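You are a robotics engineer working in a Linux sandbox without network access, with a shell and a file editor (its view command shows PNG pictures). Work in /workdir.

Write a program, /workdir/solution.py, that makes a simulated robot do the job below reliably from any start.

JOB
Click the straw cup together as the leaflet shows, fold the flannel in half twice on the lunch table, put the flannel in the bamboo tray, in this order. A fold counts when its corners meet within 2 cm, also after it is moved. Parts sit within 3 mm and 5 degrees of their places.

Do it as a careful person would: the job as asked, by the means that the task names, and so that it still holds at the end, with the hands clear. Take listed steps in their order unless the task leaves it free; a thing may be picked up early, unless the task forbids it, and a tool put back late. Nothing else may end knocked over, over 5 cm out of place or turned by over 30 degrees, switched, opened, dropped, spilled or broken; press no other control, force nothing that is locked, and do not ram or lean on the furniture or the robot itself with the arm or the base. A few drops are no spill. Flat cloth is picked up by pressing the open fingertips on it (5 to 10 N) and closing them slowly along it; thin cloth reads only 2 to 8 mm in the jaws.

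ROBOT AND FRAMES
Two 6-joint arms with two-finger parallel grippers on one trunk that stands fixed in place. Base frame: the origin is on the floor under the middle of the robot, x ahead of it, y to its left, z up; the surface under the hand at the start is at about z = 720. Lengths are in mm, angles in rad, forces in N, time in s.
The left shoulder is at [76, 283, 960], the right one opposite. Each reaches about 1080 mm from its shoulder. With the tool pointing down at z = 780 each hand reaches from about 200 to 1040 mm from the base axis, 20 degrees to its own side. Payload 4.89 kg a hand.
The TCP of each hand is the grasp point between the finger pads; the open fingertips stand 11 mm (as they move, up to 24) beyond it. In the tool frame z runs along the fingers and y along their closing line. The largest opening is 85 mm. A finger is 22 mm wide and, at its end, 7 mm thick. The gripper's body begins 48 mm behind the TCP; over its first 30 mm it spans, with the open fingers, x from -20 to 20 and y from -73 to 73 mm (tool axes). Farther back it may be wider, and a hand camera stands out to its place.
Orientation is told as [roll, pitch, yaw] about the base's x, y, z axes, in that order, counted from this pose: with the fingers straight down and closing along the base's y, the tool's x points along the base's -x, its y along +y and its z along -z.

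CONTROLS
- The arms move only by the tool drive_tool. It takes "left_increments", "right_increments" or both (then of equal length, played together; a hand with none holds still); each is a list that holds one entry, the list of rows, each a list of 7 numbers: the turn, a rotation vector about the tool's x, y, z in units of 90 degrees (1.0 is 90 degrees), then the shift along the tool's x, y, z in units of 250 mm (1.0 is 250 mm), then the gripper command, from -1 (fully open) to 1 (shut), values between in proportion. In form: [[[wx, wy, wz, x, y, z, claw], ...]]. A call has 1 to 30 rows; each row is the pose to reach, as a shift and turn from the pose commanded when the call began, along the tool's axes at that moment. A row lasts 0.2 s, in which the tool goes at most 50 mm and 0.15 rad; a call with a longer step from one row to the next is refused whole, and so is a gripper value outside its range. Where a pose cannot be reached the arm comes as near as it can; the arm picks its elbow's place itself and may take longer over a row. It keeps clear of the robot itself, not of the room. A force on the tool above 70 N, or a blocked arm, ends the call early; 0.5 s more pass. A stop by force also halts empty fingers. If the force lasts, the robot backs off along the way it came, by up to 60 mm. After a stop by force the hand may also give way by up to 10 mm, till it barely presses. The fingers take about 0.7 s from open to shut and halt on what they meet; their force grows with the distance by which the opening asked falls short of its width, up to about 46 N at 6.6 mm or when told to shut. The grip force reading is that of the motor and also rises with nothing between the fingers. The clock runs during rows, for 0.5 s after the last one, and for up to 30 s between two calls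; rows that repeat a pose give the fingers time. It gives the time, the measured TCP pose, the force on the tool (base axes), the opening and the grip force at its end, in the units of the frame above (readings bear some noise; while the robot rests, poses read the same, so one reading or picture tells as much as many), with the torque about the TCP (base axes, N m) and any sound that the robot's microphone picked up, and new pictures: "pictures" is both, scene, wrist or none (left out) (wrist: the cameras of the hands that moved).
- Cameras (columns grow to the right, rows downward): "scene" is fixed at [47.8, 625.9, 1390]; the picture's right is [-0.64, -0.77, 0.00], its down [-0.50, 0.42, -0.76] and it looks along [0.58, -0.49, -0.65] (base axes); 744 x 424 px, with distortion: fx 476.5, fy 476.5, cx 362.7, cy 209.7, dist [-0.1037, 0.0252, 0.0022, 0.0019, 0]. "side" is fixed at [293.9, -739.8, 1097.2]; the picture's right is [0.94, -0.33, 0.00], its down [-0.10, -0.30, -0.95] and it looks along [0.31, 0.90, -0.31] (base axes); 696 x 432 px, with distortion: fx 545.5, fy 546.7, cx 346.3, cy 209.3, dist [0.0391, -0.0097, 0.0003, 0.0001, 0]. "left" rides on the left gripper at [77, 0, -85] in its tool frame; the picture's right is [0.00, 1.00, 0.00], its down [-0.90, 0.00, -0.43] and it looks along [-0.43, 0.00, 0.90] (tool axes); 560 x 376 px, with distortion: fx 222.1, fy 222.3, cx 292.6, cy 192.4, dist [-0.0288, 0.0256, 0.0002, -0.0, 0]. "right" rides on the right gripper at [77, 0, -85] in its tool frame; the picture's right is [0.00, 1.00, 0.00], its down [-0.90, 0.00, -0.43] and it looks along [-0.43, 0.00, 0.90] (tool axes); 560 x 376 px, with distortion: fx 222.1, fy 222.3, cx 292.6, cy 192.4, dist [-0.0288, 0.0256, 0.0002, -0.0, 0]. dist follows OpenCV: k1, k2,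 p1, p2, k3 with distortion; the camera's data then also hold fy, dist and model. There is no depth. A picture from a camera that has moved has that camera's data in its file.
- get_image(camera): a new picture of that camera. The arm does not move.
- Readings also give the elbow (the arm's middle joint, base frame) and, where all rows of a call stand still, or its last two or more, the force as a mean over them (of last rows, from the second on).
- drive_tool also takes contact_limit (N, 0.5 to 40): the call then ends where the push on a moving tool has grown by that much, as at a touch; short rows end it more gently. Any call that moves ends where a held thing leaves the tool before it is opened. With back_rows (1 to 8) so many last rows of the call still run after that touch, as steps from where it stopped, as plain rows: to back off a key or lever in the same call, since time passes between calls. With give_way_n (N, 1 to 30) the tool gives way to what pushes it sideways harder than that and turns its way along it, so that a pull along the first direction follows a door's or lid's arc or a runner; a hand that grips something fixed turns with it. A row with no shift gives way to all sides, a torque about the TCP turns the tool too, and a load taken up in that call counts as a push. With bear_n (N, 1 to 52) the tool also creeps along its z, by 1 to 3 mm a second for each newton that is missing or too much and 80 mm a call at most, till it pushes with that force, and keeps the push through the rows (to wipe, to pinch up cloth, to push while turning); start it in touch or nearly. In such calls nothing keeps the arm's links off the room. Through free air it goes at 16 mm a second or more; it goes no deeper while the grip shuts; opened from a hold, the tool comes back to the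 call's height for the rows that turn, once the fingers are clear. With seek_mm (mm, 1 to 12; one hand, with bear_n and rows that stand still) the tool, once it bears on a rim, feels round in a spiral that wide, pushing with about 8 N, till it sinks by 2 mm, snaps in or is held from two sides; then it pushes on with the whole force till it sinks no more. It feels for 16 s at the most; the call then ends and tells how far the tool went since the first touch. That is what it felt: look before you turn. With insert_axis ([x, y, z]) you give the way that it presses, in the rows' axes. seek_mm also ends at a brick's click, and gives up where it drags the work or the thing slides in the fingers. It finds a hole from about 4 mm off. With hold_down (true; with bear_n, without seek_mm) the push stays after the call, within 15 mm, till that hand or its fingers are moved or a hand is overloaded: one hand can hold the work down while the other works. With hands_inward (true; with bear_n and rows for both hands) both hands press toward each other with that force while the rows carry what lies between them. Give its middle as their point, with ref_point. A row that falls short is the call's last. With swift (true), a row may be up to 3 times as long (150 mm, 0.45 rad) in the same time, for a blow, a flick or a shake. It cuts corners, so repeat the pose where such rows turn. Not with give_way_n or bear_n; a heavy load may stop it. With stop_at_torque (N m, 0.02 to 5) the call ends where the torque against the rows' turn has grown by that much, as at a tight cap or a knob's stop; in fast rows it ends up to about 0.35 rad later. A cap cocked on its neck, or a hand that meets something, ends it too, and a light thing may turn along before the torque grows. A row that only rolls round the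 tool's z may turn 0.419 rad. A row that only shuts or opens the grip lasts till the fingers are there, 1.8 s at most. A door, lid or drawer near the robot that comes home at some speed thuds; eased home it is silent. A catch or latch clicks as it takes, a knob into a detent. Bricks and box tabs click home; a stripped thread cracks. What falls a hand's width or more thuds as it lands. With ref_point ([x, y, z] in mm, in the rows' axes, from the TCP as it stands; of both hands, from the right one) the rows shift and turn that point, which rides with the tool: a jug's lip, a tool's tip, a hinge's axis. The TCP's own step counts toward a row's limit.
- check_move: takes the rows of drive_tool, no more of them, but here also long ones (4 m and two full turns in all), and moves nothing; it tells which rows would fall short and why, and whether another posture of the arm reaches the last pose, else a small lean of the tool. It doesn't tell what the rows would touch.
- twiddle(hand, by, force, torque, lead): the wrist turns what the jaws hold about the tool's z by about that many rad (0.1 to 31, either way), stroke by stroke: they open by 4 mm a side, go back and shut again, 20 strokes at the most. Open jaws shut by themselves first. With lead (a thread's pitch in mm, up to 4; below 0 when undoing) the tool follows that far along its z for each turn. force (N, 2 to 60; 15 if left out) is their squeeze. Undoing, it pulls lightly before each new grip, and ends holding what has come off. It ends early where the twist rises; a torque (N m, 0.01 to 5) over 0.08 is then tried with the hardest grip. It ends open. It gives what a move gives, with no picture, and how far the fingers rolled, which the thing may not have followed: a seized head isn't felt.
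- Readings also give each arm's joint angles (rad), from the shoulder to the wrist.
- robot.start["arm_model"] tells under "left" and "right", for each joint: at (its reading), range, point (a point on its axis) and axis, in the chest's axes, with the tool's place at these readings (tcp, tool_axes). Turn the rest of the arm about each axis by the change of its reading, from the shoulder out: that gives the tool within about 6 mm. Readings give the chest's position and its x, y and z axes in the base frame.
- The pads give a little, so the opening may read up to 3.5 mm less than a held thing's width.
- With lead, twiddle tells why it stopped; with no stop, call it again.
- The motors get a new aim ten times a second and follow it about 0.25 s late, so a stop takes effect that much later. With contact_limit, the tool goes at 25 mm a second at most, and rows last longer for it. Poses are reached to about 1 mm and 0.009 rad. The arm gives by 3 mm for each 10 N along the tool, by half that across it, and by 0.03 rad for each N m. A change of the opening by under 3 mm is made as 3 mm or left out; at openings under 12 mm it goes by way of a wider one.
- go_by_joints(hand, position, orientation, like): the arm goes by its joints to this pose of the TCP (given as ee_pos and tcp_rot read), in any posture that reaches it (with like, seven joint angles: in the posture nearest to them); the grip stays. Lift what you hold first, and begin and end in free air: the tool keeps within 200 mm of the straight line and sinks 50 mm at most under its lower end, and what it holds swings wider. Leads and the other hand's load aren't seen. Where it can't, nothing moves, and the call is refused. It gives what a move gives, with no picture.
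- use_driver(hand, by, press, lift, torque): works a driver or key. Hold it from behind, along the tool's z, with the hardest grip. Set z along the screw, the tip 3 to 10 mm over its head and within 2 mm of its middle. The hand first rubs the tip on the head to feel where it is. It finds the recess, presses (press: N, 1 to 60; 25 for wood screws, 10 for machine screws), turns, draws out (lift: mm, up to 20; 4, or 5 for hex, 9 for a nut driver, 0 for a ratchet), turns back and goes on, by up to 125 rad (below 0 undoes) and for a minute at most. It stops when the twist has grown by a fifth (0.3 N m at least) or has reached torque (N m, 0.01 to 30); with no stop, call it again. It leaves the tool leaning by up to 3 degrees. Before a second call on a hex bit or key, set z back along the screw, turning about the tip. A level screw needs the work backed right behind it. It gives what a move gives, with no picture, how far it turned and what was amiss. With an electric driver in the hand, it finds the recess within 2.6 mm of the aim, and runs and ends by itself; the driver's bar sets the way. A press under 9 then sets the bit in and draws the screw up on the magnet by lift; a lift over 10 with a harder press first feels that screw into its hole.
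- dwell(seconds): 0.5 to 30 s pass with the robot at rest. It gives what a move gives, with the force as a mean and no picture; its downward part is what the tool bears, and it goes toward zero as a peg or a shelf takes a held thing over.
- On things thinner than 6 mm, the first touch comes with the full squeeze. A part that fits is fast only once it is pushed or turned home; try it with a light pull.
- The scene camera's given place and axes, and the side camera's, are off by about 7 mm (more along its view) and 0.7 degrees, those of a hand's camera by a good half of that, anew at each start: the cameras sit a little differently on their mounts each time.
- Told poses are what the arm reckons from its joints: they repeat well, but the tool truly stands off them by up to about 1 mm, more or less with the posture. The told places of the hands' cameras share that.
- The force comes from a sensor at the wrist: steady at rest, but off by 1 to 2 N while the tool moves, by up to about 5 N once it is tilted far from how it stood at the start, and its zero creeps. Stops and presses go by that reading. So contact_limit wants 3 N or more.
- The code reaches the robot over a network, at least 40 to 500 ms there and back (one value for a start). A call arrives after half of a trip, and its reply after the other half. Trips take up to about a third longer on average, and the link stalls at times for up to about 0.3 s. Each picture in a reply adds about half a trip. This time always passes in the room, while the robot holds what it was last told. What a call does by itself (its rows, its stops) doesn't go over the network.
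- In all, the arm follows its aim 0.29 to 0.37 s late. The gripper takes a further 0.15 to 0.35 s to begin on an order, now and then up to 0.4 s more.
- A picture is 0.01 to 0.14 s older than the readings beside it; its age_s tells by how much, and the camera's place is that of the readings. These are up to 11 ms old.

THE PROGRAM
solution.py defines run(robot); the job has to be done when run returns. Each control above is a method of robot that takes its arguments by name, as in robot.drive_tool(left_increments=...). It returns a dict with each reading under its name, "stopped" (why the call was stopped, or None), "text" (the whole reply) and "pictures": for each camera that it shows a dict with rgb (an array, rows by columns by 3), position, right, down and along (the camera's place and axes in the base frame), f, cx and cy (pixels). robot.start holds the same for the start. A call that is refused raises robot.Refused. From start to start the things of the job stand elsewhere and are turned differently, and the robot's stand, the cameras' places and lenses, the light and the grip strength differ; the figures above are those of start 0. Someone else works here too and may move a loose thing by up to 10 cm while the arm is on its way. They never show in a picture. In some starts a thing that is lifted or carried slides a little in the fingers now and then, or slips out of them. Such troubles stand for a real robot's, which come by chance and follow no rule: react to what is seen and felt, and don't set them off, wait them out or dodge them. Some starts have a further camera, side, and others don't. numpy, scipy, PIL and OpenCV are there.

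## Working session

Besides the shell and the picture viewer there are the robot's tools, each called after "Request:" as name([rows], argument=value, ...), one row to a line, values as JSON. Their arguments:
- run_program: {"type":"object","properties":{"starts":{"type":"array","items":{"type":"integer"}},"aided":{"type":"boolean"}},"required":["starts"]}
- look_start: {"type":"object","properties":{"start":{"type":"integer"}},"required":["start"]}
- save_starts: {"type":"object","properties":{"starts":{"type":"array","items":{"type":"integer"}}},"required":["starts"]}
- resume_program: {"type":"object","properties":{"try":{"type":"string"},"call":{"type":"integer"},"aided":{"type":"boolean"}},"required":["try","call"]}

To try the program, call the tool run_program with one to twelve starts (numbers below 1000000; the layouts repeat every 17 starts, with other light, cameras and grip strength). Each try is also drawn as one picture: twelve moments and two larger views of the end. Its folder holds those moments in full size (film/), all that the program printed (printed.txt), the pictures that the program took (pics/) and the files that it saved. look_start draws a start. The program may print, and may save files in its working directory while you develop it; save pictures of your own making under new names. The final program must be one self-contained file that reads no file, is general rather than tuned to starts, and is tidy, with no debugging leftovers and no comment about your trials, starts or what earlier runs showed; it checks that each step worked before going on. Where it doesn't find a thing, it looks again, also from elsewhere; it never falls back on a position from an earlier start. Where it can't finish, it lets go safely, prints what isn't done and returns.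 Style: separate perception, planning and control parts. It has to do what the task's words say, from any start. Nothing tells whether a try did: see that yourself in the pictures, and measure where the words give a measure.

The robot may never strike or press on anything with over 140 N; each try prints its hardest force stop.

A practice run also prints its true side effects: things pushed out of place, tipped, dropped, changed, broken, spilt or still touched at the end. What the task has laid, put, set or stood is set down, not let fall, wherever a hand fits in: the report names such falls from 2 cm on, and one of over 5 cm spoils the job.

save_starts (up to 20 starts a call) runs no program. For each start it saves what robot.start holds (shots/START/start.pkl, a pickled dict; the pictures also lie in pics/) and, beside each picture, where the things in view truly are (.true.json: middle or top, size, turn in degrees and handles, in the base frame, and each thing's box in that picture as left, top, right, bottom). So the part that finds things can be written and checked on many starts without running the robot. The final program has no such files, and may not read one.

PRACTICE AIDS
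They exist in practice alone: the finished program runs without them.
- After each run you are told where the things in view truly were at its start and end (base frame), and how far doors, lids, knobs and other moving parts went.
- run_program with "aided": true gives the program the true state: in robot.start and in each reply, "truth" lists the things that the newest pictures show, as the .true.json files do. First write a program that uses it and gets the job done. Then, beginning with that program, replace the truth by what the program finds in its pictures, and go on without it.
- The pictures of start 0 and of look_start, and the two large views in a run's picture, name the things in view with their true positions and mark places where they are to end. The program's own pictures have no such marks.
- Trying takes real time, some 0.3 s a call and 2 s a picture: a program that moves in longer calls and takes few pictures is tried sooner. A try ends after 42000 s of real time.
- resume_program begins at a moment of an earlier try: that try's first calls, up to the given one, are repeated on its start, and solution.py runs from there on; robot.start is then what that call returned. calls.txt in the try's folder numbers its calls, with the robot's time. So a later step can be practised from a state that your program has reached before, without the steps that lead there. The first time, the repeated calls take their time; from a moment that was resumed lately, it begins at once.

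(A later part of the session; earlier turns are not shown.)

Request:
run_program(starts=[85,86,88,90,91,93,96,97,98,99,100,101], aided=true)

```text
start 85: the program ran to its end; ended at 211 s after 82 calls; force stops 1, the hardest at 70 N; side effects: none; picture: runs/024_start85/film.png
truly, at the start (base frame, mm): two-handled cup holder middle [649.0, -45.0, 756.0], turned -11.0 degrees; white cup liner middle [646.0, -169.0, 773.0], turned -93.0 degrees; purple name band middle [639.0, -264.0, 735.0], turned -93.0 degrees; blue straw middle [644.0, -342.0, 790.0], turned -93.0 degrees; yellow cup lid middle [556.0, -168.0, 742.0], turned -93.0 degrees; pink mouthpiece middle [548.0, -252.0, 743.0], turned -93.0 degrees; green straw cover middle [549.0, -322.0, 762.0], turned -93.0 degrees; flannel middle [595.0, 195.0, 738.0], its own corners [[499.0, 207.0, 723.0], [582.0, 133.0, 723.0], [771.0, 226.0, 723.0], [561.0, 301.0, 725.0]], 38% lying open; lunch table top [750.0, 100.0, 720.0], turned 180.0 degrees; cloth tray top [519.0, 421.0, 725.0], turned -70.0 degrees; cup parts board middle [598.0, -245.0, 742.0], turned -93.0 degrees; bamboo tray middle [519.0, 421.0, 729.0], turned -70.0 degrees; straw cup leaflet middle [914.0, 163.0, 853.0], turned -75.0 degrees
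truly, at the end (base frame, mm): two-handled cup holder middle [464.0, -458.0, 756.0], turned -111.0 degrees; white cup liner middle [646.0, -169.0, 773.0], turned -93.0 degrees; purple name band middle [639.0, -264.0, 735.0], turned -93.0 degrees; blue straw middle [644.0, -342.0, 790.0], turned -93.0 degrees; yellow cup lid middle [556.0, -168.0, 742.0], turned -93.0 degrees; pink mouthpiece middle [548.0, -252.0, 743.0], turned -93.0 degrees; green straw cover middle [549.0, -322.0, 762.0], turned -93.0 degrees; flannel middle [523.0, 405.0, 742.0], its own corners [[459.0, 325.0, 728.0], [525.0, 503.0, 739.0], [579.0, 484.0, 740.0], [607.0, 459.0, 750.0]], 29% lying open; lunch table top [750.0, 100.0, 720.0], turned 180.0 degrees; cloth tray top [519.0, 421.0, 725.0], turned -70.0 degrees; bamboo tray middle [519.0, 421.0, 729.0], turned -70.0 degrees; cup parts board middle [598.0, -245.0, 742.0], turned -93.0 degrees; straw cup leaflet middle [914.0, 163.0, 853.0], turned -75.0 degrees

start 86: the program ran to its end; ended at 198 s after 83 calls; force stops 0; side effects: none; picture: runs/024_start86/film.png
truly, at the start (base frame, mm): two-handled cup holder middle [673.0, -20.0, 756.0], turned 111.0 degrees; white cup liner middle [690.0, -167.0, 773.0], turned -90.0 degrees; purple name band middle [687.0, -263.0, 735.0], turned -90.0 degrees; blue straw middle [695.0, -340.0, 790.0], turned -90.0 degrees; yellow cup lid middle [600.0, -170.0, 742.0], turned -90.0 degrees; pink mouthpiece middle [595.0, -255.0, 743.0], turned -90.0 degrees; green straw cover middle [600.0, -325.0, 762.0], turned -90.0 degrees; flannel middle [645.0, 195.0, 738.0], its own corners [[549.0, 207.0, 723.0], [632.0, 133.0, 723.0], [821.0, 226.0, 723.0], [611.0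, 301.0, 725.0]], 38% lying open; lunch table top [800.0, 100.0, 720.0], turned 180.0 degrees; cloth tray top [665.0, 436.0, 725.0], turned -86.0 degrees; cup parts board middle [645.0, -245.0, 742.0], turned -90.0 degrees; bamboo tray middle [665.0, 436.0, 729.0], turned -86.0 degrees
truly, at the end (base frame, mm): two-handled cup holder middle [728.0, -119.0, 762.0], turned 7.0 degrees; white cup liner middle [690.0, -203.0, 773.0], turned -128.0 degrees; purple name band middle [686.0, -266.0, 735.0], turned -90.0 degrees; blue straw middle [693.0, -344.0, 790.0], turned -91.0 degrees; yellow cup lid middle [600.0, -172.0, 742.0], turned -91.0 degrees; pink mouthpiece middle [594.0, -257.0, 743.0], turned -91.0 degrees; green straw cover middle [598.0, -327.0, 762.0], turned -91.0 degrees; flannel middle [662.0, 440.0, 737.0], its own corners [[723.0, 510.0, 728.0], [714.0, 512.0, 746.0], [729.0, 511.0, 738.0], [722.0, 509.0, 734.0]], 27% lying open; lunch table top [800.0, 100.0, 720.0], turned 180.0 degrees; cloth tray top [665.0, 436.0, 725.0], turned -86.0 degrees; bamboo tray middle [665.0, 436.0, 729.0], turned -86.0 degrees; cup parts board middle [644.0, -248.0, 742.0], turned -91.0 degrees

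start 88: the program ran to its end; ended at 223 s after 82 calls; force stops 0; side effects: none; picture: runs/024_start88/film.png
truly, at the start (base frame, mm): two-handled cup holder middle [764.0, -62.0, 756.0], turned -139.0 degrees; white cup liner middle [761.0, -222.0, 773.0], turned -95.0 degrees; purple name band middle [750.0, -317.0, 735.0], turned -95.0 degrees; blue straw middle [752.0, -395.0, 790.0], turned -95.0 degrees; yellow cup lid middle [671.0, -218.0, 742.0], turned -95.0 degrees; pink mouthpiece middle [659.0, -302.0, 743.0], turned -95.0 degrees; green straw cover middle [658.0, -372.0, 762.0], turned -95.0 degrees; flannel middle [695.0, 145.0, 738.0], its own corners [[599.0, 157.0, 723.0], [682.0, 83.0, 723.0], [871.0, 176.0, 723.0], [661.0, 251.0, 725.0]], 38% lying open; lunch table top [850.0, 50.0, 720.0], turned 180.0 degrees; cloth tray top [612.0, 354.0, 725.0], turned -65.0 degrees; cup parts board middle [710.0, -296.0, 742.0], turned -95.0 degrees; bamboo tray middle [612.0, 354.0, 729.0], turned -65.0 degrees
truly, at the end (base frame, mm): two-handled cup holder middle [547.0, -476.0, 756.0], turned -90.0 degrees; white cup liner middle [761.0, -222.0, 773.0], turned -95.0 degrees; purple name band middle [750.0, -317.0, 735.0], turned -95.0 degrees; blue straw middle [752.0, -395.0, 790.0], turned -95.0 degrees; yellow cup lid middle [671.0, -218.0, 742.0], turned -95.0 degrees; pink mouthpiece middle [659.0, -302.0, 743.0], turned -95.0 degrees; green straw cover middle [658.0, -372.0, 762.0], turned -95.0 degrees; flannel middle [615.0, 348.0, 737.0], its own corners [[635.0, 432.0, 728.0], [638.0, 435.0, 753.0], [629.0, 442.0, 739.0], [647.0, 440.0, 728.0]], 28% lying open; lunch table top [850.0, 50.0, 720.0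], turned 180.0 degrees; cloth tray top [612.0, 354.0, 725.0], turned -65.0 degrees; bamboo tray middle [612.0, 354.0, 729.0], turned -65.0 degrees; cup parts board middle [710.0, -296.0, 742.0], turned -95.0 degrees

start 90: the program ran to its end; ended at 421 s after 144 calls; force stops 0; side effects: none; picture: runs/024_start90/film.png
truly, at the start (base frame, mm): two-handled cup holder middle [703.0, -32.0, 756.0], turned 85.0 degrees; white cup liner middle [746.0, -168.0, 773.0], turned -94.0 degrees; purple name band middle [736.0, -263.0, 735.0], turned -94.0 degrees; blue straw middle [739.0, -341.0, 790.0], turned -94.0 degrees; yellow cup lid middle [656.0, -165.0, 742.0], turned -94.0 degrees; pink mouthpiece middle [645.0, -249.0, 743.0], turned -94.0 degrees; green straw cover middle [645.0, -319.0, 762.0], turned -94.0 degrees; flannel middle [696.0, 194.0, 739.0], its own corners [[600.0, 207.0, 723.0], [682.0, 133.0, 723.0], [871.0, 224.0, 723.0], [663.0, 288.0, 757.0]], 36% lying open; lunch table top [850.0, 100.0, 720.0], turned 180.0 degrees; cloth tray top [705.0, 381.0, 725.0], turned -86.0 degrees; cup parts board middle [696.0, -243.0, 742.0], turned -94.0 degrees; bamboo tray middle [705.0, 381.0, 729.0], turned -86.0 degrees
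truly, at the end (base frame, mm): two-handled cup holder middle [677.0, 98.0, 756.0], turned -24.0 degrees; white cup liner middle [746.0, -168.0, 773.0], turned -94.0 degrees; purple name band middle [736.0, -263.0, 735.0], turned -94.0 degrees; blue straw middle [739.0, -341.0, 790.0], turned -94.0 degrees; yellow cup lid middle [659.0, -165.0, 742.0], turned -98.0 degrees; pink mouthpiece middle [645.0, -249.0, 743.0], turned -94.0 degrees; green straw cover middle [645.0, -319.0, 762.0], turned -94.0 degrees; flannel middle [710.0, 41.0, 747.0], its own corners [[744.0, 2.0, 742.0], [763.0, 113.0, 758.0], [598.0, 100.0, 726.0], [803.0, -85.0, 740.0]], 35% lying open; lunch table top [850.0, 100.0, 720.0], turned 180.0 degrees; cloth tray top [705.0, 382.0, 725.0], turned -86.0 degrees; cup parts board middle [696.0, -243.0, 742.0], turned -94.0 degrees; straw cup leaflet middle [1005.0, 68.0, 853.0], turned -102.0 degrees; bamboo tray middle [705.0, 382.0, 729.0], turned -86.0 degrees

start 91: the program ran to its end; ended at 213 s after 82 calls; force stops 0; side effects: none; picture: runs/024_start91/film.png
truly, at the start (base frame, mm): two-handled cup holder middle [713.0, -18.0, 756.0], turned 83.0 degrees; white cup liner middle [745.0, -168.0, 773.0], turned -84.0 degrees; purple name band middle [751.0, -263.0, 735.0], turned -84.0 degrees; blue straw middle [767.0, -339.0, 790.0], turned -84.0 degrees; yellow cup lid middle [656.0, -179.0, 742.0], turned -84.0 degrees; pink mouthpiece middle [577.0, -191.0, 728.0], turned -60.0 degrees; green straw cover middle [671.0, -334.0, 762.0], turned -84.0 degrees; flannel middle [695.0, 195.0, 738.0], its own corners [[599.0, 207.0, 723.0], [682.0, 133.0, 723.0], [871.0, 226.0, 723.0], [665.0,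 300.0, 724.0]], 37% lying open; lunch table top [850.0, 100.0, 720.0], turned 180.0 degrees; cloth tray top [651.0, 406.0, 725.0], turned -83.0 degrees; cup parts board middle [708.0, -250.0, 742.0], turned -84.0 degrees; bamboo tray middle [651.0, 406.0, 729.0], turned -83.0 degrees
truly, at the end (base frame, mm): two-handled cup holder middle [547.0, -432.0, 756.0], turned 90.0 degrees; white cup liner middle [745.0, -168.0, 773.0], turned -84.0 degrees; purple name band middle [751.0, -263.0, 735.0], turned -84.0 degrees; blue straw middle [767.0, -339.0, 790.0], turned -84.0 degrees; yellow cup lid middle [656.0, -179.0, 742.0], turned -84.0 degrees; pink mouthpiece middle [577.0, -191.0, 728.0], turned -60.0 degrees; green straw cover middle [671.0, -334.0, 762.0], turned -84.0 degrees; flannel middle [643.0, 408.0, 737.0], its own corners [[697.0, 483.0, 728.0], [682.0, 490.0, 743.0], [694.0, 488.0, 738.0], [696.0, 480.0, 733.0]], 27% lying open; lunch table top [850.0, 100.0, 720.0], turned 180.0 degrees; cloth tray top [651.0, 406.0, 725.0], turned -83.0 degrees; bamboo tray middle [651.0, 406.0, 729.0], turned -83.0 degrees; cup parts board middle [708.0, -250.0, 742.0], turned -84.0 degrees; straw cup leaflet middle [1029.0, 120.0, 853.0], turned -104.0 degrees

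start 93: the program ran to its end; ended at 299 s after 105 calls; force stops 0; side effects: none; picture: runs/024_start93/film.png
truly, at the start (base frame, mm): two-handled cup holder middle [749.0, 29.0, 756.0], turned -30.0 degrees; white cup liner middle [738.0, -119.0, 773.0], turned -91.0 degrees; purple name band middle [734.0, -215.0, 735.0], turned -91.0 degrees; blue straw middle [742.0, -292.0, 790.0], turned -91.0 degrees; yellow cup lid middle [648.0, -121.0, 742.0], turned -91.0 degrees; pink mouthpiece middle [642.0, -206.0, 743.0], turned -91.0 degrees; green straw cover middle [647.0, -276.0, 762.0], turned -91.0 degrees; flannel middle [696.0, 244.0, 739.0], its own corners [[599.0, 256.0, 723.0], [682.0, 183.0, 723.0], [871.0, 275.0, 723.0], [661.0, 351.0, 725.0]], 38% lying open; lunch table top [850.0, 150.0, 720.0], turned 180.0 degrees; cloth tray top [711.0, 452.0, 725.0], turned -101.0 degrees; bamboo tray middle [711.0, 452.0, 729.0], turned -101.0 degrees; cup parts board middle [693.0, -196.0, 742.0], turned -91.0 degrees; straw cup leaflet middle [1020.0, 261.0, 853.0], turned -108.0 degrees
truly, at the end (base frame, mm): two-handled cup holder middle [744.0, -62.0, 761.0], turned -22.0 degrees; white cup liner middle [739.0, -141.0, 773.0], turned -93.0 degrees; purple name band middle [735.0, -216.0, 735.0], turned -91.0 degrees; blue straw middle [741.0, -294.0, 790.0], turned -91.0 degrees; yellow cup lid middle [650.0, -122.0, 742.0], turned -91.0 degrees; pink mouthpiece middle [643.0, -207.0, 743.0], turned -91.0 degrees; green straw cover middle [646.0, -277.0, 762.0], turned -91.0 degrees; flannel middle [702.0, 451.0, 737.0], its own corners [[780.0, 507.0, 733.0], [783.0, 502.0, 738.0], [763.0, 504.0, 747.0], [781.0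, 503.0, 728.0]], 26% lying open; lunch table top [850.0, 150.0, 720.0], turned 180.0 degrees; cloth tray top [711.0, 452.0, 725.0], turned -101.0 degrees; bamboo tray middle [711.0, 452.0, 729.0], turned -101.0 degrees; cup parts board middle [693.0, -198.0, 742.0], turned -91.0 degrees; straw cup leaflet middle [1020.0, 261.0, 853.0], turned -108.0 degrees

start 96: the program ran to its end; ended at 205 s after 82 calls; force stops 0; side effects: none; picture: runs/024_start96/film.png
truly, at the start (base frame, mm): two-handled cup holder middle [714.0, -121.0, 756.0], turned 93.0 degrees; white cup liner middle [740.0, -267.0, 773.0], turned -90.0 degrees; purple name band middle [737.0, -363.0, 735.0], turned -90.0 degrees; blue straw middle [745.0, -440.0, 790.0], turned -90.0 degrees; yellow cup lid middle [650.0, -270.0, 742.0], turned -90.0 degrees; pink mouthpiece middle [645.0, -355.0, 743.0], turned -90.0 degrees; green straw cover middle [650.0, -425.0, 762.0], turned -90.0 degrees; flannel middle [695.0, 95.0, 738.0], its own corners [[599.0, 107.0, 723.0], [682.0, 33.0, 723.0], [871.0, 126.0, 723.0], [661.0, 201.0, 725.0]], 38% lying open; lunch table top [850.0, 0.0, 720.0], turned 180.0 degrees; cloth tray top [718.0, 350.0, 725.0], turned -112.0 degrees; cup parts board middle [695.0, -345.0, 742.0], turned -90.0 degrees; bamboo tray middle [718.0, 350.0, 729.0], turned -112.0 degrees
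truly, at the end (base frame, mm): two-handled cup holder middle [548.0, -523.0, 756.0], turned 90.0 degrees; white cup liner middle [740.0, -267.0, 773.0], turned -90.0 degrees; purple name band middle [737.0, -363.0, 735.0], turned -90.0 degrees; blue straw middle [745.0, -440.0, 790.0], turned -90.0 degrees; yellow cup lid middle [664.0, -303.0, 742.0], turned -89.0 degrees; pink mouthpiece middle [645.0, -355.0, 743.0], turned -90.0 degrees; green straw cover middle [650.0, -425.0, 762.0], turned -90.0 degrees; flannel middle [707.0, 349.0, 737.0], its own corners [[692.0, 441.0, 728.0], [692.0, 434.0, 753.0], [696.0, 444.0, 738.0], [696.0, 443.0, 732.0]], 27% lying open; lunch table top [850.0, 0.0, 720.0], turned 180.0 degrees; cloth tray top [718.0, 350.0, 725.0], turned -112.0 degrees; bamboo tray middle [718.0, 350.0, 729.0], turned -112.0 degrees; cup parts board middle [695.0, -345.0, 742.0], turned -90.0 degrees; straw cup leaflet middle [1015.0, -1.0, 853.0], turned -80.0 degrees

start 97: the program ran to its end; ended at 218 s after 82 calls; force stops 0; side effects: none; picture: runs/024_start97/film.png
truly, at the start (base frame, mm): two-handled cup holder middle [682.0, 9.0, 756.0], turned -168.0 degrees; white cup liner middle [690.0, -117.0, 773.0], turned -90.0 degrees; purple name band middle [687.0, -213.0, 735.0], turned -90.0 degrees; blue straw middle [695.0, -290.0, 790.0], turned -90.0 degrees; yellow cup lid middle [600.0, -120.0, 742.0], turned -90.0 degrees; pink mouthpiece middle [595.0, -205.0, 743.0], turned -90.0 degrees; green straw cover middle [600.0, -275.0, 762.0], turned -90.0 degrees; flannel middle [645.0, 245.0, 740.0], its own corners [[550.0, 258.0, 723.0], [632.0, 183.0, 723.0], [820.0, 278.0, 723.0], [613.0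, 352.0, 741.0]], 37% lying open; lunch table top [800.0, 150.0, 720.0], turned 180.0 degrees; cloth tray top [576.0, 444.0, 725.0], turned -111.0 degrees; cup parts board middle [645.0, -195.0, 742.0], turned -90.0 degrees; bamboo tray middle [576.0, 444.0, 729.0], turned -111.0 degrees
truly, at the end (base frame, mm): two-handled cup holder middle [496.0, -368.0, 756.0], turned -90.0 degrees; white cup liner middle [690.0, -115.0, 773.0], turned -91.0 degrees; purple name band middle [685.0, -211.0, 735.0], turned -91.0 degrees; blue straw middle [691.0, -288.0, 790.0], turned -91.0 degrees; yellow cup lid middle [600.0, -116.0, 742.0], turned -91.0 degrees; pink mouthpiece middle [593.0, -201.0, 743.0], turned -91.0 degrees; green straw cover middle [596.0, -271.0, 762.0], turned -91.0 degrees; flannel middle [572.0, 452.0, 739.0], its own corners [[551.0, 530.0, 728.0], [536.0, 536.0, 740.0], [588.0, 536.0, 733.0], [611.0, 520.0, 734.0]], 26% lying open; lunch table top [800.0, 150.0, 720.0], turned 180.0 degrees; cloth tray top [576.0, 444.0, 725.0], turned -111.0 degrees; bamboo tray middle [576.0, 444.0, 729.0], turned -111.0 degrees; cup parts board middle [643.0, -192.0, 742.0], turned -91.0 degrees; straw cup leaflet middle [982.0, 232.0, 853.0], turned -81.0 degrees

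start 98: the program ran to its end; ended at 289 s after 116 calls; force stops 0; side effects: cloth tray was pushed out of place; picture: runs/024_start98/film.png
truly, at the start (base frame, mm): two-handled cup holder middle [603.0, -72.0, 756.0], turned 84.0 degrees; white cup liner middle [640.0, -217.0, 773.0], turned -90.0 degrees; purple name band middle [637.0, -313.0, 735.0], turned -90.0 degrees; blue straw middle [645.0, -390.0, 790.0], turned -90.0 degrees; yellow cup lid middle [550.0, -220.0, 742.0], turned -90.0 degrees; pink mouthpiece middle [545.0, -305.0, 743.0], turned -90.0 degrees; green straw cover middle [550.0, -375.0, 762.0], turned -90.0 degrees; flannel middle [595.0, 145.0, 738.0], its own corners [[499.0, 157.0, 723.0], [582.0, 83.0, 723.0], [771.0, 176.0, 723.0], [561.0, 251.0, 725.0]], 38% lying open; lunch table top [750.0, 50.0, 720.0], turned 180.0 degrees; cloth tray top [535.0, 386.0, 725.0], turned -96.0 degrees; bamboo tray middle [535.0, 386.0, 729.0], turned -96.0 degrees; cup parts board middle [595.0, -295.0, 742.0], turned -90.0 degrees
truly, at the end (base frame, mm): two-handled cup holder middle [447.0, -468.0, 756.0], turned 90.0 degrees; white cup liner middle [640.0, -217.0, 773.0], turned -90.0 degrees; purple name band middle [637.0, -313.0, 735.0], turned -90.0 degrees; blue straw middle [645.0, -390.0, 790.0], turned -90.0 degrees; yellow cup lid middle [550.0, -220.0, 742.0], turned -90.0 degrees; pink mouthpiece middle [545.0, -305.0, 743.0], turned -90.0 degrees; green straw cover middle [550.0, -375.0, 762.0], turned -90.0 degrees; flannel middle [552.0, 358.0, 740.0], its own corners [[531.0, 444.0, 728.0], [651.0, 341.0, 750.0], [666.0, 363.0, 728.0], [644.0, 360.0, 728.0]], 28% lying open; lunch table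 top [750.0, 50.0, 720.0], turned 180.0 degrees; cloth tray top [553.0, 385.0, 725.0], turned 131.0 degrees; bamboo tray middle [553.0, 385.0, 729.0], turned 131.0 degrees; cup parts board middle [595.0, -295.0, 742.0], turned -90.0 degrees

start 99: the program ran to its end; ended at 232 s after 82 calls; force stops 0; side effects: none; picture: runs/024_start99/film.png
truly, at the start (base frame, mm): two-handled cup holder middle [623.0, -137.0, 756.0], turned 17.0 degrees; white cup liner middle [640.0, -267.0, 773.0], turned -90.0 degrees; purple name band middle [637.0, -363.0, 735.0], turned -90.0 degrees; blue straw middle [645.0, -440.0, 790.0], turned -90.0 degrees; yellow cup lid middle [550.0, -270.0, 742.0], turned -90.0 degrees; pink mouthpiece middle [699.0, -269.0, 728.0], turned -23.0 degrees; green straw cover middle [550.0, -425.0, 762.0], turned -90.0 degrees; flannel middle [596.0, 94.0, 739.0], its own corners [[500.0, 107.0, 723.0], [582.0, 33.0, 723.0], [770.0, 128.0, 723.0], [566.0, 199.0, 724.0]], 36% lying open; lunch table top [750.0, 0.0, 720.0], turned 180.0 degrees; cloth tray top [584.0, 306.0, 725.0], turned -105.0 degrees; cup parts board middle [595.0, -345.0, 742.0], turned -90.0 degrees; bamboo tray middle [584.0, 306.0, 729.0], turned -105.0 degrees; straw cup leaflet middle [914.0, 86.0, 853.0], turned -83.0 degrees
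truly, at the end (base frame, mm): two-handled cup holder middle [446.0, -518.0, 756.0], turned 90.0 degrees; white cup liner middle [640.0, -267.0, 773.0], turned -90.0 degrees; purple name band middle [637.0, -363.0, 735.0], turned -90.0 degrees; blue straw middle [645.0, -440.0, 790.0], turned -90.0 degrees; yellow cup lid middle [550.0, -270.0, 742.0], turned -90.0 degrees; pink mouthpiece middle [699.0, -269.0, 728.0], turned -23.0 degrees; green straw cover middle [550.0, -425.0, 762.0], turned -90.0 degrees; flannel middle [572.0, 297.0, 740.0], its own corners [[546.0, 358.0, 728.0], [539.0, 384.0, 747.0], [532.0, 394.0, 728.0], [534.0, 384.0, 728.0]], 28% lying open; lunch table top [750.0, 0.0, 720.0], turned 180.0 degrees; cloth tray top [584.0, 306.0, 725.0], turned -105.0 degrees; bamboo tray middle [584.0, 306.0, 729.0], turned -105.0 degrees; cup parts board middle [595.0, -345.0, 742.0], turned -90.0 degrees; straw cup leaflet middle [914.0, 86.0, 853.0], turned -83.0 degrees

start 100: the program ran to its end; ended at 205 s after 82 calls; force stops 0; side effects: none; picture: runs/024_start100/film.png
truly, at the start (base frame, mm): two-handled cup holder middle [709.0, -54.0, 756.0], turned 176.0 degrees; white cup liner middle [690.0, -167.0, 773.0], turned -90.0 degrees; purple name band middle [687.0, -263.0, 735.0], turned -90.0 degrees; blue straw middle [695.0, -340.0, 790.0], turned -90.0 degrees; yellow cup lid middle [600.0, -170.0, 742.0], turned -90.0 degrees; pink mouthpiece middle [595.0, -255.0, 743.0], turned -90.0 degrees; green straw cover middle [600.0, -325.0, 762.0], turned -90.0 degrees; flannel middle [645.0, 195.0, 739.0], its own corners [[550.0, 207.0, 723.0], [632.0, 133.0, 723.0], [819.0, 223.0, 723.0], [607.0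, 297.0, 740.0]], 36% lying open; lunch table top [800.0, 100.0, 720.0], turned 180.0 degrees; cloth tray top [599.0, 415.0, 725.0], turned -111.0 degrees; bamboo tray middle [599.0, 415.0, 729.0], turned -111.0 degrees; cup parts board middle [645.0, -245.0, 742.0], turned -90.0 degrees
truly, at the end (base frame, mm): two-handled cup holder middle [496.0, -421.0, 756.0], turned 90.0 degrees; white cup liner middle [690.0, -167.0, 773.0], turned -90.0 degrees; purple name band middle [687.0, -263.0, 735.0], turned -90.0 degrees; blue straw middle [695.0, -340.0, 790.0], turned -90.0 degrees; yellow cup lid middle [600.0, -170.0, 742.0], turned -90.0 degrees; pink mouthpiece middle [595.0, -255.0, 743.0], turned -90.0 degrees; green straw cover middle [600.0, -325.0, 762.0], turned -90.0 degrees; flannel middle [593.0, 412.0, 737.0], its own corners [[553.0, 499.0, 728.0], [549.0, 491.0, 747.0], [556.0, 500.0, 739.0], [558.0, 499.0, 733.0]], 27% lying open; lunch table top [800.0, 100.0, 720.0], turned 180.0 degrees; cloth tray top [599.0, 415.0, 725.0], turned -111.0 degrees; bamboo tray middle [599.0, 415.0, 729.0], turned -111.0 degrees; cup parts board middle [645.0, -245.0, 742.0], turned -90.0 degrees; straw cup leaflet middle [974.0, 219.0, 853.0], turned -77.0 degrees

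start 101: the program ran to its end; ended at 197 s after 82 calls; force stops 0; side effects: none; picture: runs/024_start101/film.png
truly, at the start (base frame, mm): two-handled cup holder middle [776.0, -101.0, 756.0], turned -129.0 degrees; white cup liner middle [755.0, -272.0, 773.0], turned -96.0 degrees; purple name band middle [742.0, -367.0, 735.0], turned -96.0 degrees; blue straw middle [742.0, -445.0, 790.0], turned -96.0 degrees; yellow cup lid middle [665.0, -265.0, 742.0], turned -96.0 degrees; pink mouthpiece middle [651.0, -349.0, 743.0], turned -96.0 degrees; green straw cover middle [649.0, -419.0, 762.0], turned -96.0 degrees; flannel middle [695.0, 95.0, 738.0], its own corners [[599.0, 107.0, 723.0], [682.0, 33.0, 723.0], [871.0, 126.0, 723.0], [661.0, 201.0, 725.0]], 38% lying open; lunch table top [850.0, 0.0, 720.0], turned 180.0 degrees; cloth tray top [654.0, 338.0, 725.0], turned -57.0 degrees; bamboo tray middle [654.0, 338.0, 729.0], turned -57.0 degrees; cup parts board middle [702.0, -345.0, 742.0], turned -96.0 degrees
truly, at the end (base frame, mm): two-handled cup holder middle [548.0, -526.0, 756.0], turned -90.0 degrees; white cup liner middle [755.0, -272.0, 773.0], turned -96.0 degrees; purple name band middle [742.0, -367.0, 735.0], turned -96.0 degrees; blue straw middle [742.0, -445.0, 790.0], turned -96.0 degrees; yellow cup lid middle [665.0, -265.0, 742.0], turned -96.0 degrees; pink mouthpiece middle [651.0, -349.0, 743.0], turned -96.0 degrees; green straw cover middle [649.0, -419.0, 762.0], turned -96.0 degrees; flannel middle [658.0, 339.0, 737.0], its own corners [[663.0, 433.0, 728.0], [668.0, 428.0, 748.0], [668.0, 432.0, 738.0], [677.0, 430.0, 734.0]], 27% lying open; lunch table top [850.0, 0.0, 720.0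], turned 180.0 degrees; cloth tray top [654.0, 338.0, 725.0], turned -57.0 degrees; bamboo tray middle [654.0, 338.0, 729.0], turned -57.0 degrees; cup parts board middle [702.0, -345.0, 742.0], turned -96.0 degrees
```

```bash
cd /workdir; python3 tmp/fs2.py 024; python3 tmp/fs4.py 024 2>&1 | tail -30
```

```text
024_start100 15INSET:50,SIDEWAYS:True,SCOOP_LEAN:30 
   spread: (0.36 t55) (0.4 t51) f4/0 g3.1 f4/0 g5.9 (1.0 t12 [292,298,299,298]r8) 
   fold_o: f5/-0 f5/0 g4.3 g-3,4 s-2,5 t17 [296,145,298,142]r5 
   fold_a: f7/0 g9.8 MAX 16 [[-2,-1],[1,-3],[2,-16]] z[3,9,17,22] t31 [146,142,146,146]r5 
   put_in: f16/3 g11.3
024_start101 16INSET:34,SIDEWAYS:True,SCOOP_LEAN:15 
   spread: (0.38 t55) (0.42 t51) f4/-1 g3.9 f4/-1 g7.3 (0.99 t12 [297,296,295,299]r8) 
   fold_o: f4/-1 f4/-1 g4.4 g-7,11 s6,7 t21 [303,151,299,141]r7 
   fold_a: f7/-0 g6.8 MAX 12 [[-7,6],[-3,5],[-12,1]] z[3,6,11,29] t34 [151,140,143,141]r5 
   put_in: f14/-1 g12.7
024_start85 0INSET:50,SIDEWAYS:False,SCOOP_LEAN:30 
   spread: (0.38 t55) (0.43 t50) f4/-0 g4.5 f4/-0 g6.3 (1.0 t11 [294,294,295,300]r7) 
   fold_o: f4/0 f4/0 g4.5 g-45,-36 s0,9 t38 [297,128,302,144]r16 
   fold_a: f10/-0 g8.1 MAX 69 [[-57,19],[-40,-1],[-1,-22]] z[3,22,23,20] t45 [158,135,139,145]r10 
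   put_in: f20/2 g10.5
024_start86 1INSET:34,SIDEWAYS:False,SCOOP_LEAN:15 
   spread: (0.38 t55) (0.42 t50) f4/6 g4.1 f4/-0 g6.5 (1.0 t13 [300,294,279,296]r12) 
   fold_o: f4/-0 f4/-0 g4.4 g2,7 s-1,7 t19 [295,145,298,141]r5 
   fold_a: f7/-0 g8.5 MAX 15 [[2,0],[1,6],[2,-9]] z[3,9,17,24] t33 [150,143,144,144]r8 
   put_in: f14/-0 g12.9
024_start88 3INSET:50,SIDEWAYS:True,SCOOP_LEAN:30 
   spread: (0.38 t55) (0.38 t53) f4/-0 g4.0 f4/-0 g6.8 (1.0 t11 [296,300,298,299]r7) 
   fold_o: f4/-0 f4/-0 g4.4 g-1,15 s9,13 t23 [307,152,300,148]r10 
   fold_a: f8/-0 g6.8 MAX 17 [[-1,10],[8,-4],[-7,-5]] z[3,8,15,28] t35 [155,141,144,153]r7 
   put_in: f14/-0 g11.6
024_start90 5INSET:34,SIDEWAYS:True,SCOOP_LEAN:15 
   spread: (0.36 t55) (0.35 t51) f13/13 g40.0 f4/-1 g6.4 !!ot between the fingers 
   spread: (0.24 t115) (0.24 t98) (0.24 t85) f27/-1 !!ot between the fingers 
   spread: (0.24 t91) (0.23 t86) (0.24 t97) f24/-1 g6.4 f31/-1 g31.3 (0.31 t55) !!nnel does not lie flat 
   spread: (0.31 t55) (0.32 t49) (0.3 t56) f4/0 g4.3 f8/-0 g6.7 (0.4 t76) !!nnel does not lie flat 
   spread: (0.4 t76) (0.36 t83) (0.35 t79) !!!! CAP
024_start91 6INSET:50,SIDEWAYS:False,SCOOP_LEAN:15 
   spread: (0.37 t55) (0.4 t50) f4/-0 g3.6 f3/-1 g5.2 (1.0 t12 [291,296,297,297]r8) 
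   fold_o: f4/-1 f4/-0 g4.3 g-4,6 s-8,15 t21 [289,145,298,144]r5 
   fold_a: f6/-1 g9.9 MAX 15 [[-4,-4],[2,-4],[5,-14]] z[3,8,13,23] t32 [146,144,147,149]r8 
   put_in: f14/-1 g12.7
024_start93 8INSET:34,SIDEWAYS:False,SCOOP_LEAN:30 
   spread: (0.38 t55) (0.41 t50) f5/7 g27.4 f5/-0 g6.7 (0.84 t46 [330,313,166,304]r34) !!nnel does not lie flat 
   spread: (0.84 t46 [336,317,165,306]r35) f4/-0 g5.2 f4/-0 g4.1 (0.98 t21 [303,297,273,300]r23) 
   fold_o: f5/-0 f4/-1 g4.8 g1,0 s-8,-3 t16 [304,145,298,146]r5 
   fold_a: f7/-0 g6.7 MAX 27 [[1,-8],[-4,0],[-11,-25]] z[3,9,14,20] t46 [154,137,150,146]r7 
   put_in: f14/-1 g11.8
024_start96 11INSET:50,SIDEWAYS:True,SCOOP_LEAN:15 
   spread: (0.38 t55) (0.41 t51) f5/0 g4.0 f3/-1 g5.2 (1.0 t12 [295,298,299,300]r8) 
   fold_o: f4/-0 f4/-0 g4.4 g-1,9 s2,4 t21 [301,152,303,141]r7 
   fold_a: f8/-0 g13.2 MAX 14 [[-1,4],[-7,3],[-9,-8]] z[3,8,14,27] t32 [146,136,146,144]r9 
   put_in: f14/-1 g11.1
024_start97 12INSET:34,SIDEWAYS:True,SCOOP_LEAN:30 
   spread: (0.37 t55) (0.4 t53) f4/-1 g3.8 f4/-0 g6.1 (0.99 t12 [297,298,297,301]r9) 
   fold_o: f4/-0 f4/-1 g4.5 g-72,-44 s1,3 t26 [300,139,304,147]r11 
   fold_a: f10/3 g10.9 MAX 71 [[-67,20],[-42,20],[-2,-10]] z[3,15,18,14] t36 [152,140,145,141]r12 
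   put_in: f18/1 g11.5
024_start98 13INSET:50,SIDEWAYS:False,SCOOP_LEAN:30 
   spread: (0.38 t55) (0.41 t51) f4/-1 g3.8 f4/-1 g6.3 (1.0 t11 [297,296,297,301]r9) 
   fold_o: f4/-1 f4/-1 g4.5 g-8,9 s5,16 t19 [303,148,305,147]r9 
   fold_a: f7/2 g7.7 MAX 23 [[-9,7],[2,23],[3,20]] z[3,6,5,12] t41 [162,150,154,150]r6 
   put_in: f14/-1 g9.1 f28/12 g4.5 MAX 162 [[-14,144],[-5,159],[-50,154]] z[8,8,8,18] t56 [215,162,153,149]r37 f28/12 !!ot between the fingers 
   put_in: f14/-1 g15.0
024_start99 14INSET:34,SIDEWAYS:False,SCOOP_LEAN:15 
   spread: (0.36 t55) (0.4 t54) f4/-0 g4.0 f4/-0 g6.1 (1.0 t10 [292,293,295,298]r7) 
   fold_o: f4/-0 f4/-0 g4.0 g1,24 s6,11 t21 [295,149,301,150]r6 
   fold_a: f7/2 g8.3 MAX 23 [[2,6],[5,15],[-6,-5]] z[3,8,14,36] t42 [158,149,150,149]r12 
   put_in: f14/-1 g9.1
24_start100 seen-true [[1, -2], [-2, -3], [7, -7], [7, 4]] near moved [[14, 5], [5, 0]] z0 [3, 4, 3, 10] 
    L gap 5.5 5.5 depth [37. 44.] end [-238.   55.] 9.0  R gap 4.3 4.3 depth [ 39. -46.] end [-249.  -37.] 8.0
24_start101 seen-true [[-2, 0], [-4, -3], [6, 0], [3, 7]] near moved [[8, -1], [7, -1]] z0 [3, 4, 3, 9] 
    L gap 5.2 5.2 depth [41. 25.] end [-238.   42.] 11.0  R gap 4.4 4.4 depth [ 39. -36.] end [-251.  -24.] 14.0
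024_start85 seen-true [[-6, -6], [-9, -6], [0, -9], [0, 0]] near moved [[7, 2], [-3, 1]] z0 [3, 4, 3, 10] 
    L gap 6.9 6.9 depth [42. 47.] end [-199.   59.] 38.0  R gap 4.5 4.5 depth [ 46. -43.] end [-207.  -31.] 17.0
024_start86 seen-true [[-3, 1], [-1, -3], [7, 5], [0, 5]] near moved [[6, 2], [5, 2]] z0 [3, 4, 3, 7] 
    L gap 4.4 4.4 depth [42. 27.] end [-247.   32.] 14.0  R gap 4.4 4.4 depth [ 40. -37.] end [-247.  -41.] 7.0
024_start88 seen-true [[-5, -2], [-8, -6], [3, -10], [3, 2]] near moved [[11, 2], [6, 0]] z0 [3, 4, 3, 10] 
    L gap 6.4 6.4 depth [40. 46.] end [-239.   63.] 7.0  R gap 4.4 4.4 depth [ 42. -42.] end [-256.  -29.] 11.0
024_start91 seen-true [[1, 1], [-1, 2], [6, -1], [5, 9]] near moved [[7, 3], [-2, 1]] z0 [3, 4, 3, 9] 
    L gap 4.3 4.3 depth [38. 40.] end [-244.   43.] 9.0  R gap 4.3 4.3 depth [ 40. -52.] end [-257.  -34.] 13.0
024_start93 seen-true [[-8, 7], [-5, -1], [8, 19], [2, 8]] near moved [[3, 2], [3, 1]] z0 [3, 5, 14, 6] 
    L gap 4.8 4.8 depth [41. 23.] end [-247.   26.] 11.0  R gap 4.8 4.8 depth [ 37. -52.] end [-244.  -56.] 11.0
024_start96 seen-true [[-7, 1], [-8, -1], [2, -4], [-1, 6]] near moved [[5, -2], [8, -3]] z0 [3, 4, 3, 9] 
    L gap 4.0 4.0 depth [44. 42.] end [-244.   50.] 8.0  R gap 4.4 4.4 depth [ 43. -48.] end [-246.  -44.] 12.0
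024_start97 seen-true [[-8, 1], [-8, -4], [5, -5], [-3, 5]] near moved [[6, 1], [3, 0]] z0 [3, 4, 3, 4] 
    L gap 7.7 7.7 depth [46. 28.] end [-172.   34.] 18.0  R gap 4.5 4.5 depth [ 41. -31.] end [-197.  -29.] 16.0
024_start98 seen-true [[-3, 11], [-3, 7], [7, 5], [4, 18]] near moved [[3, 0], [2, 0]] z0 [3, 4, 3, 9] 
    L gap 4.9 4.9 depth [40. 30.] end [-243.   49.] 8.0  R gap 4.5 4.5 depth [ 38. -58.] end [-254.  -37.] 13.0
024_start99 seen-true [[-5, 3], [-6, 3], [1, 2], [-2, 11]] near moved [[5, 1], [1, 2]] z0 [3, 4, 3, 9] 
    L gap 4.5 4.5 depth [44. 22.] end [-247.   37.] 13.0  R gap 4.0 4.0 depth [ 45. -38.] end [-264.  -24.] 10.0
```

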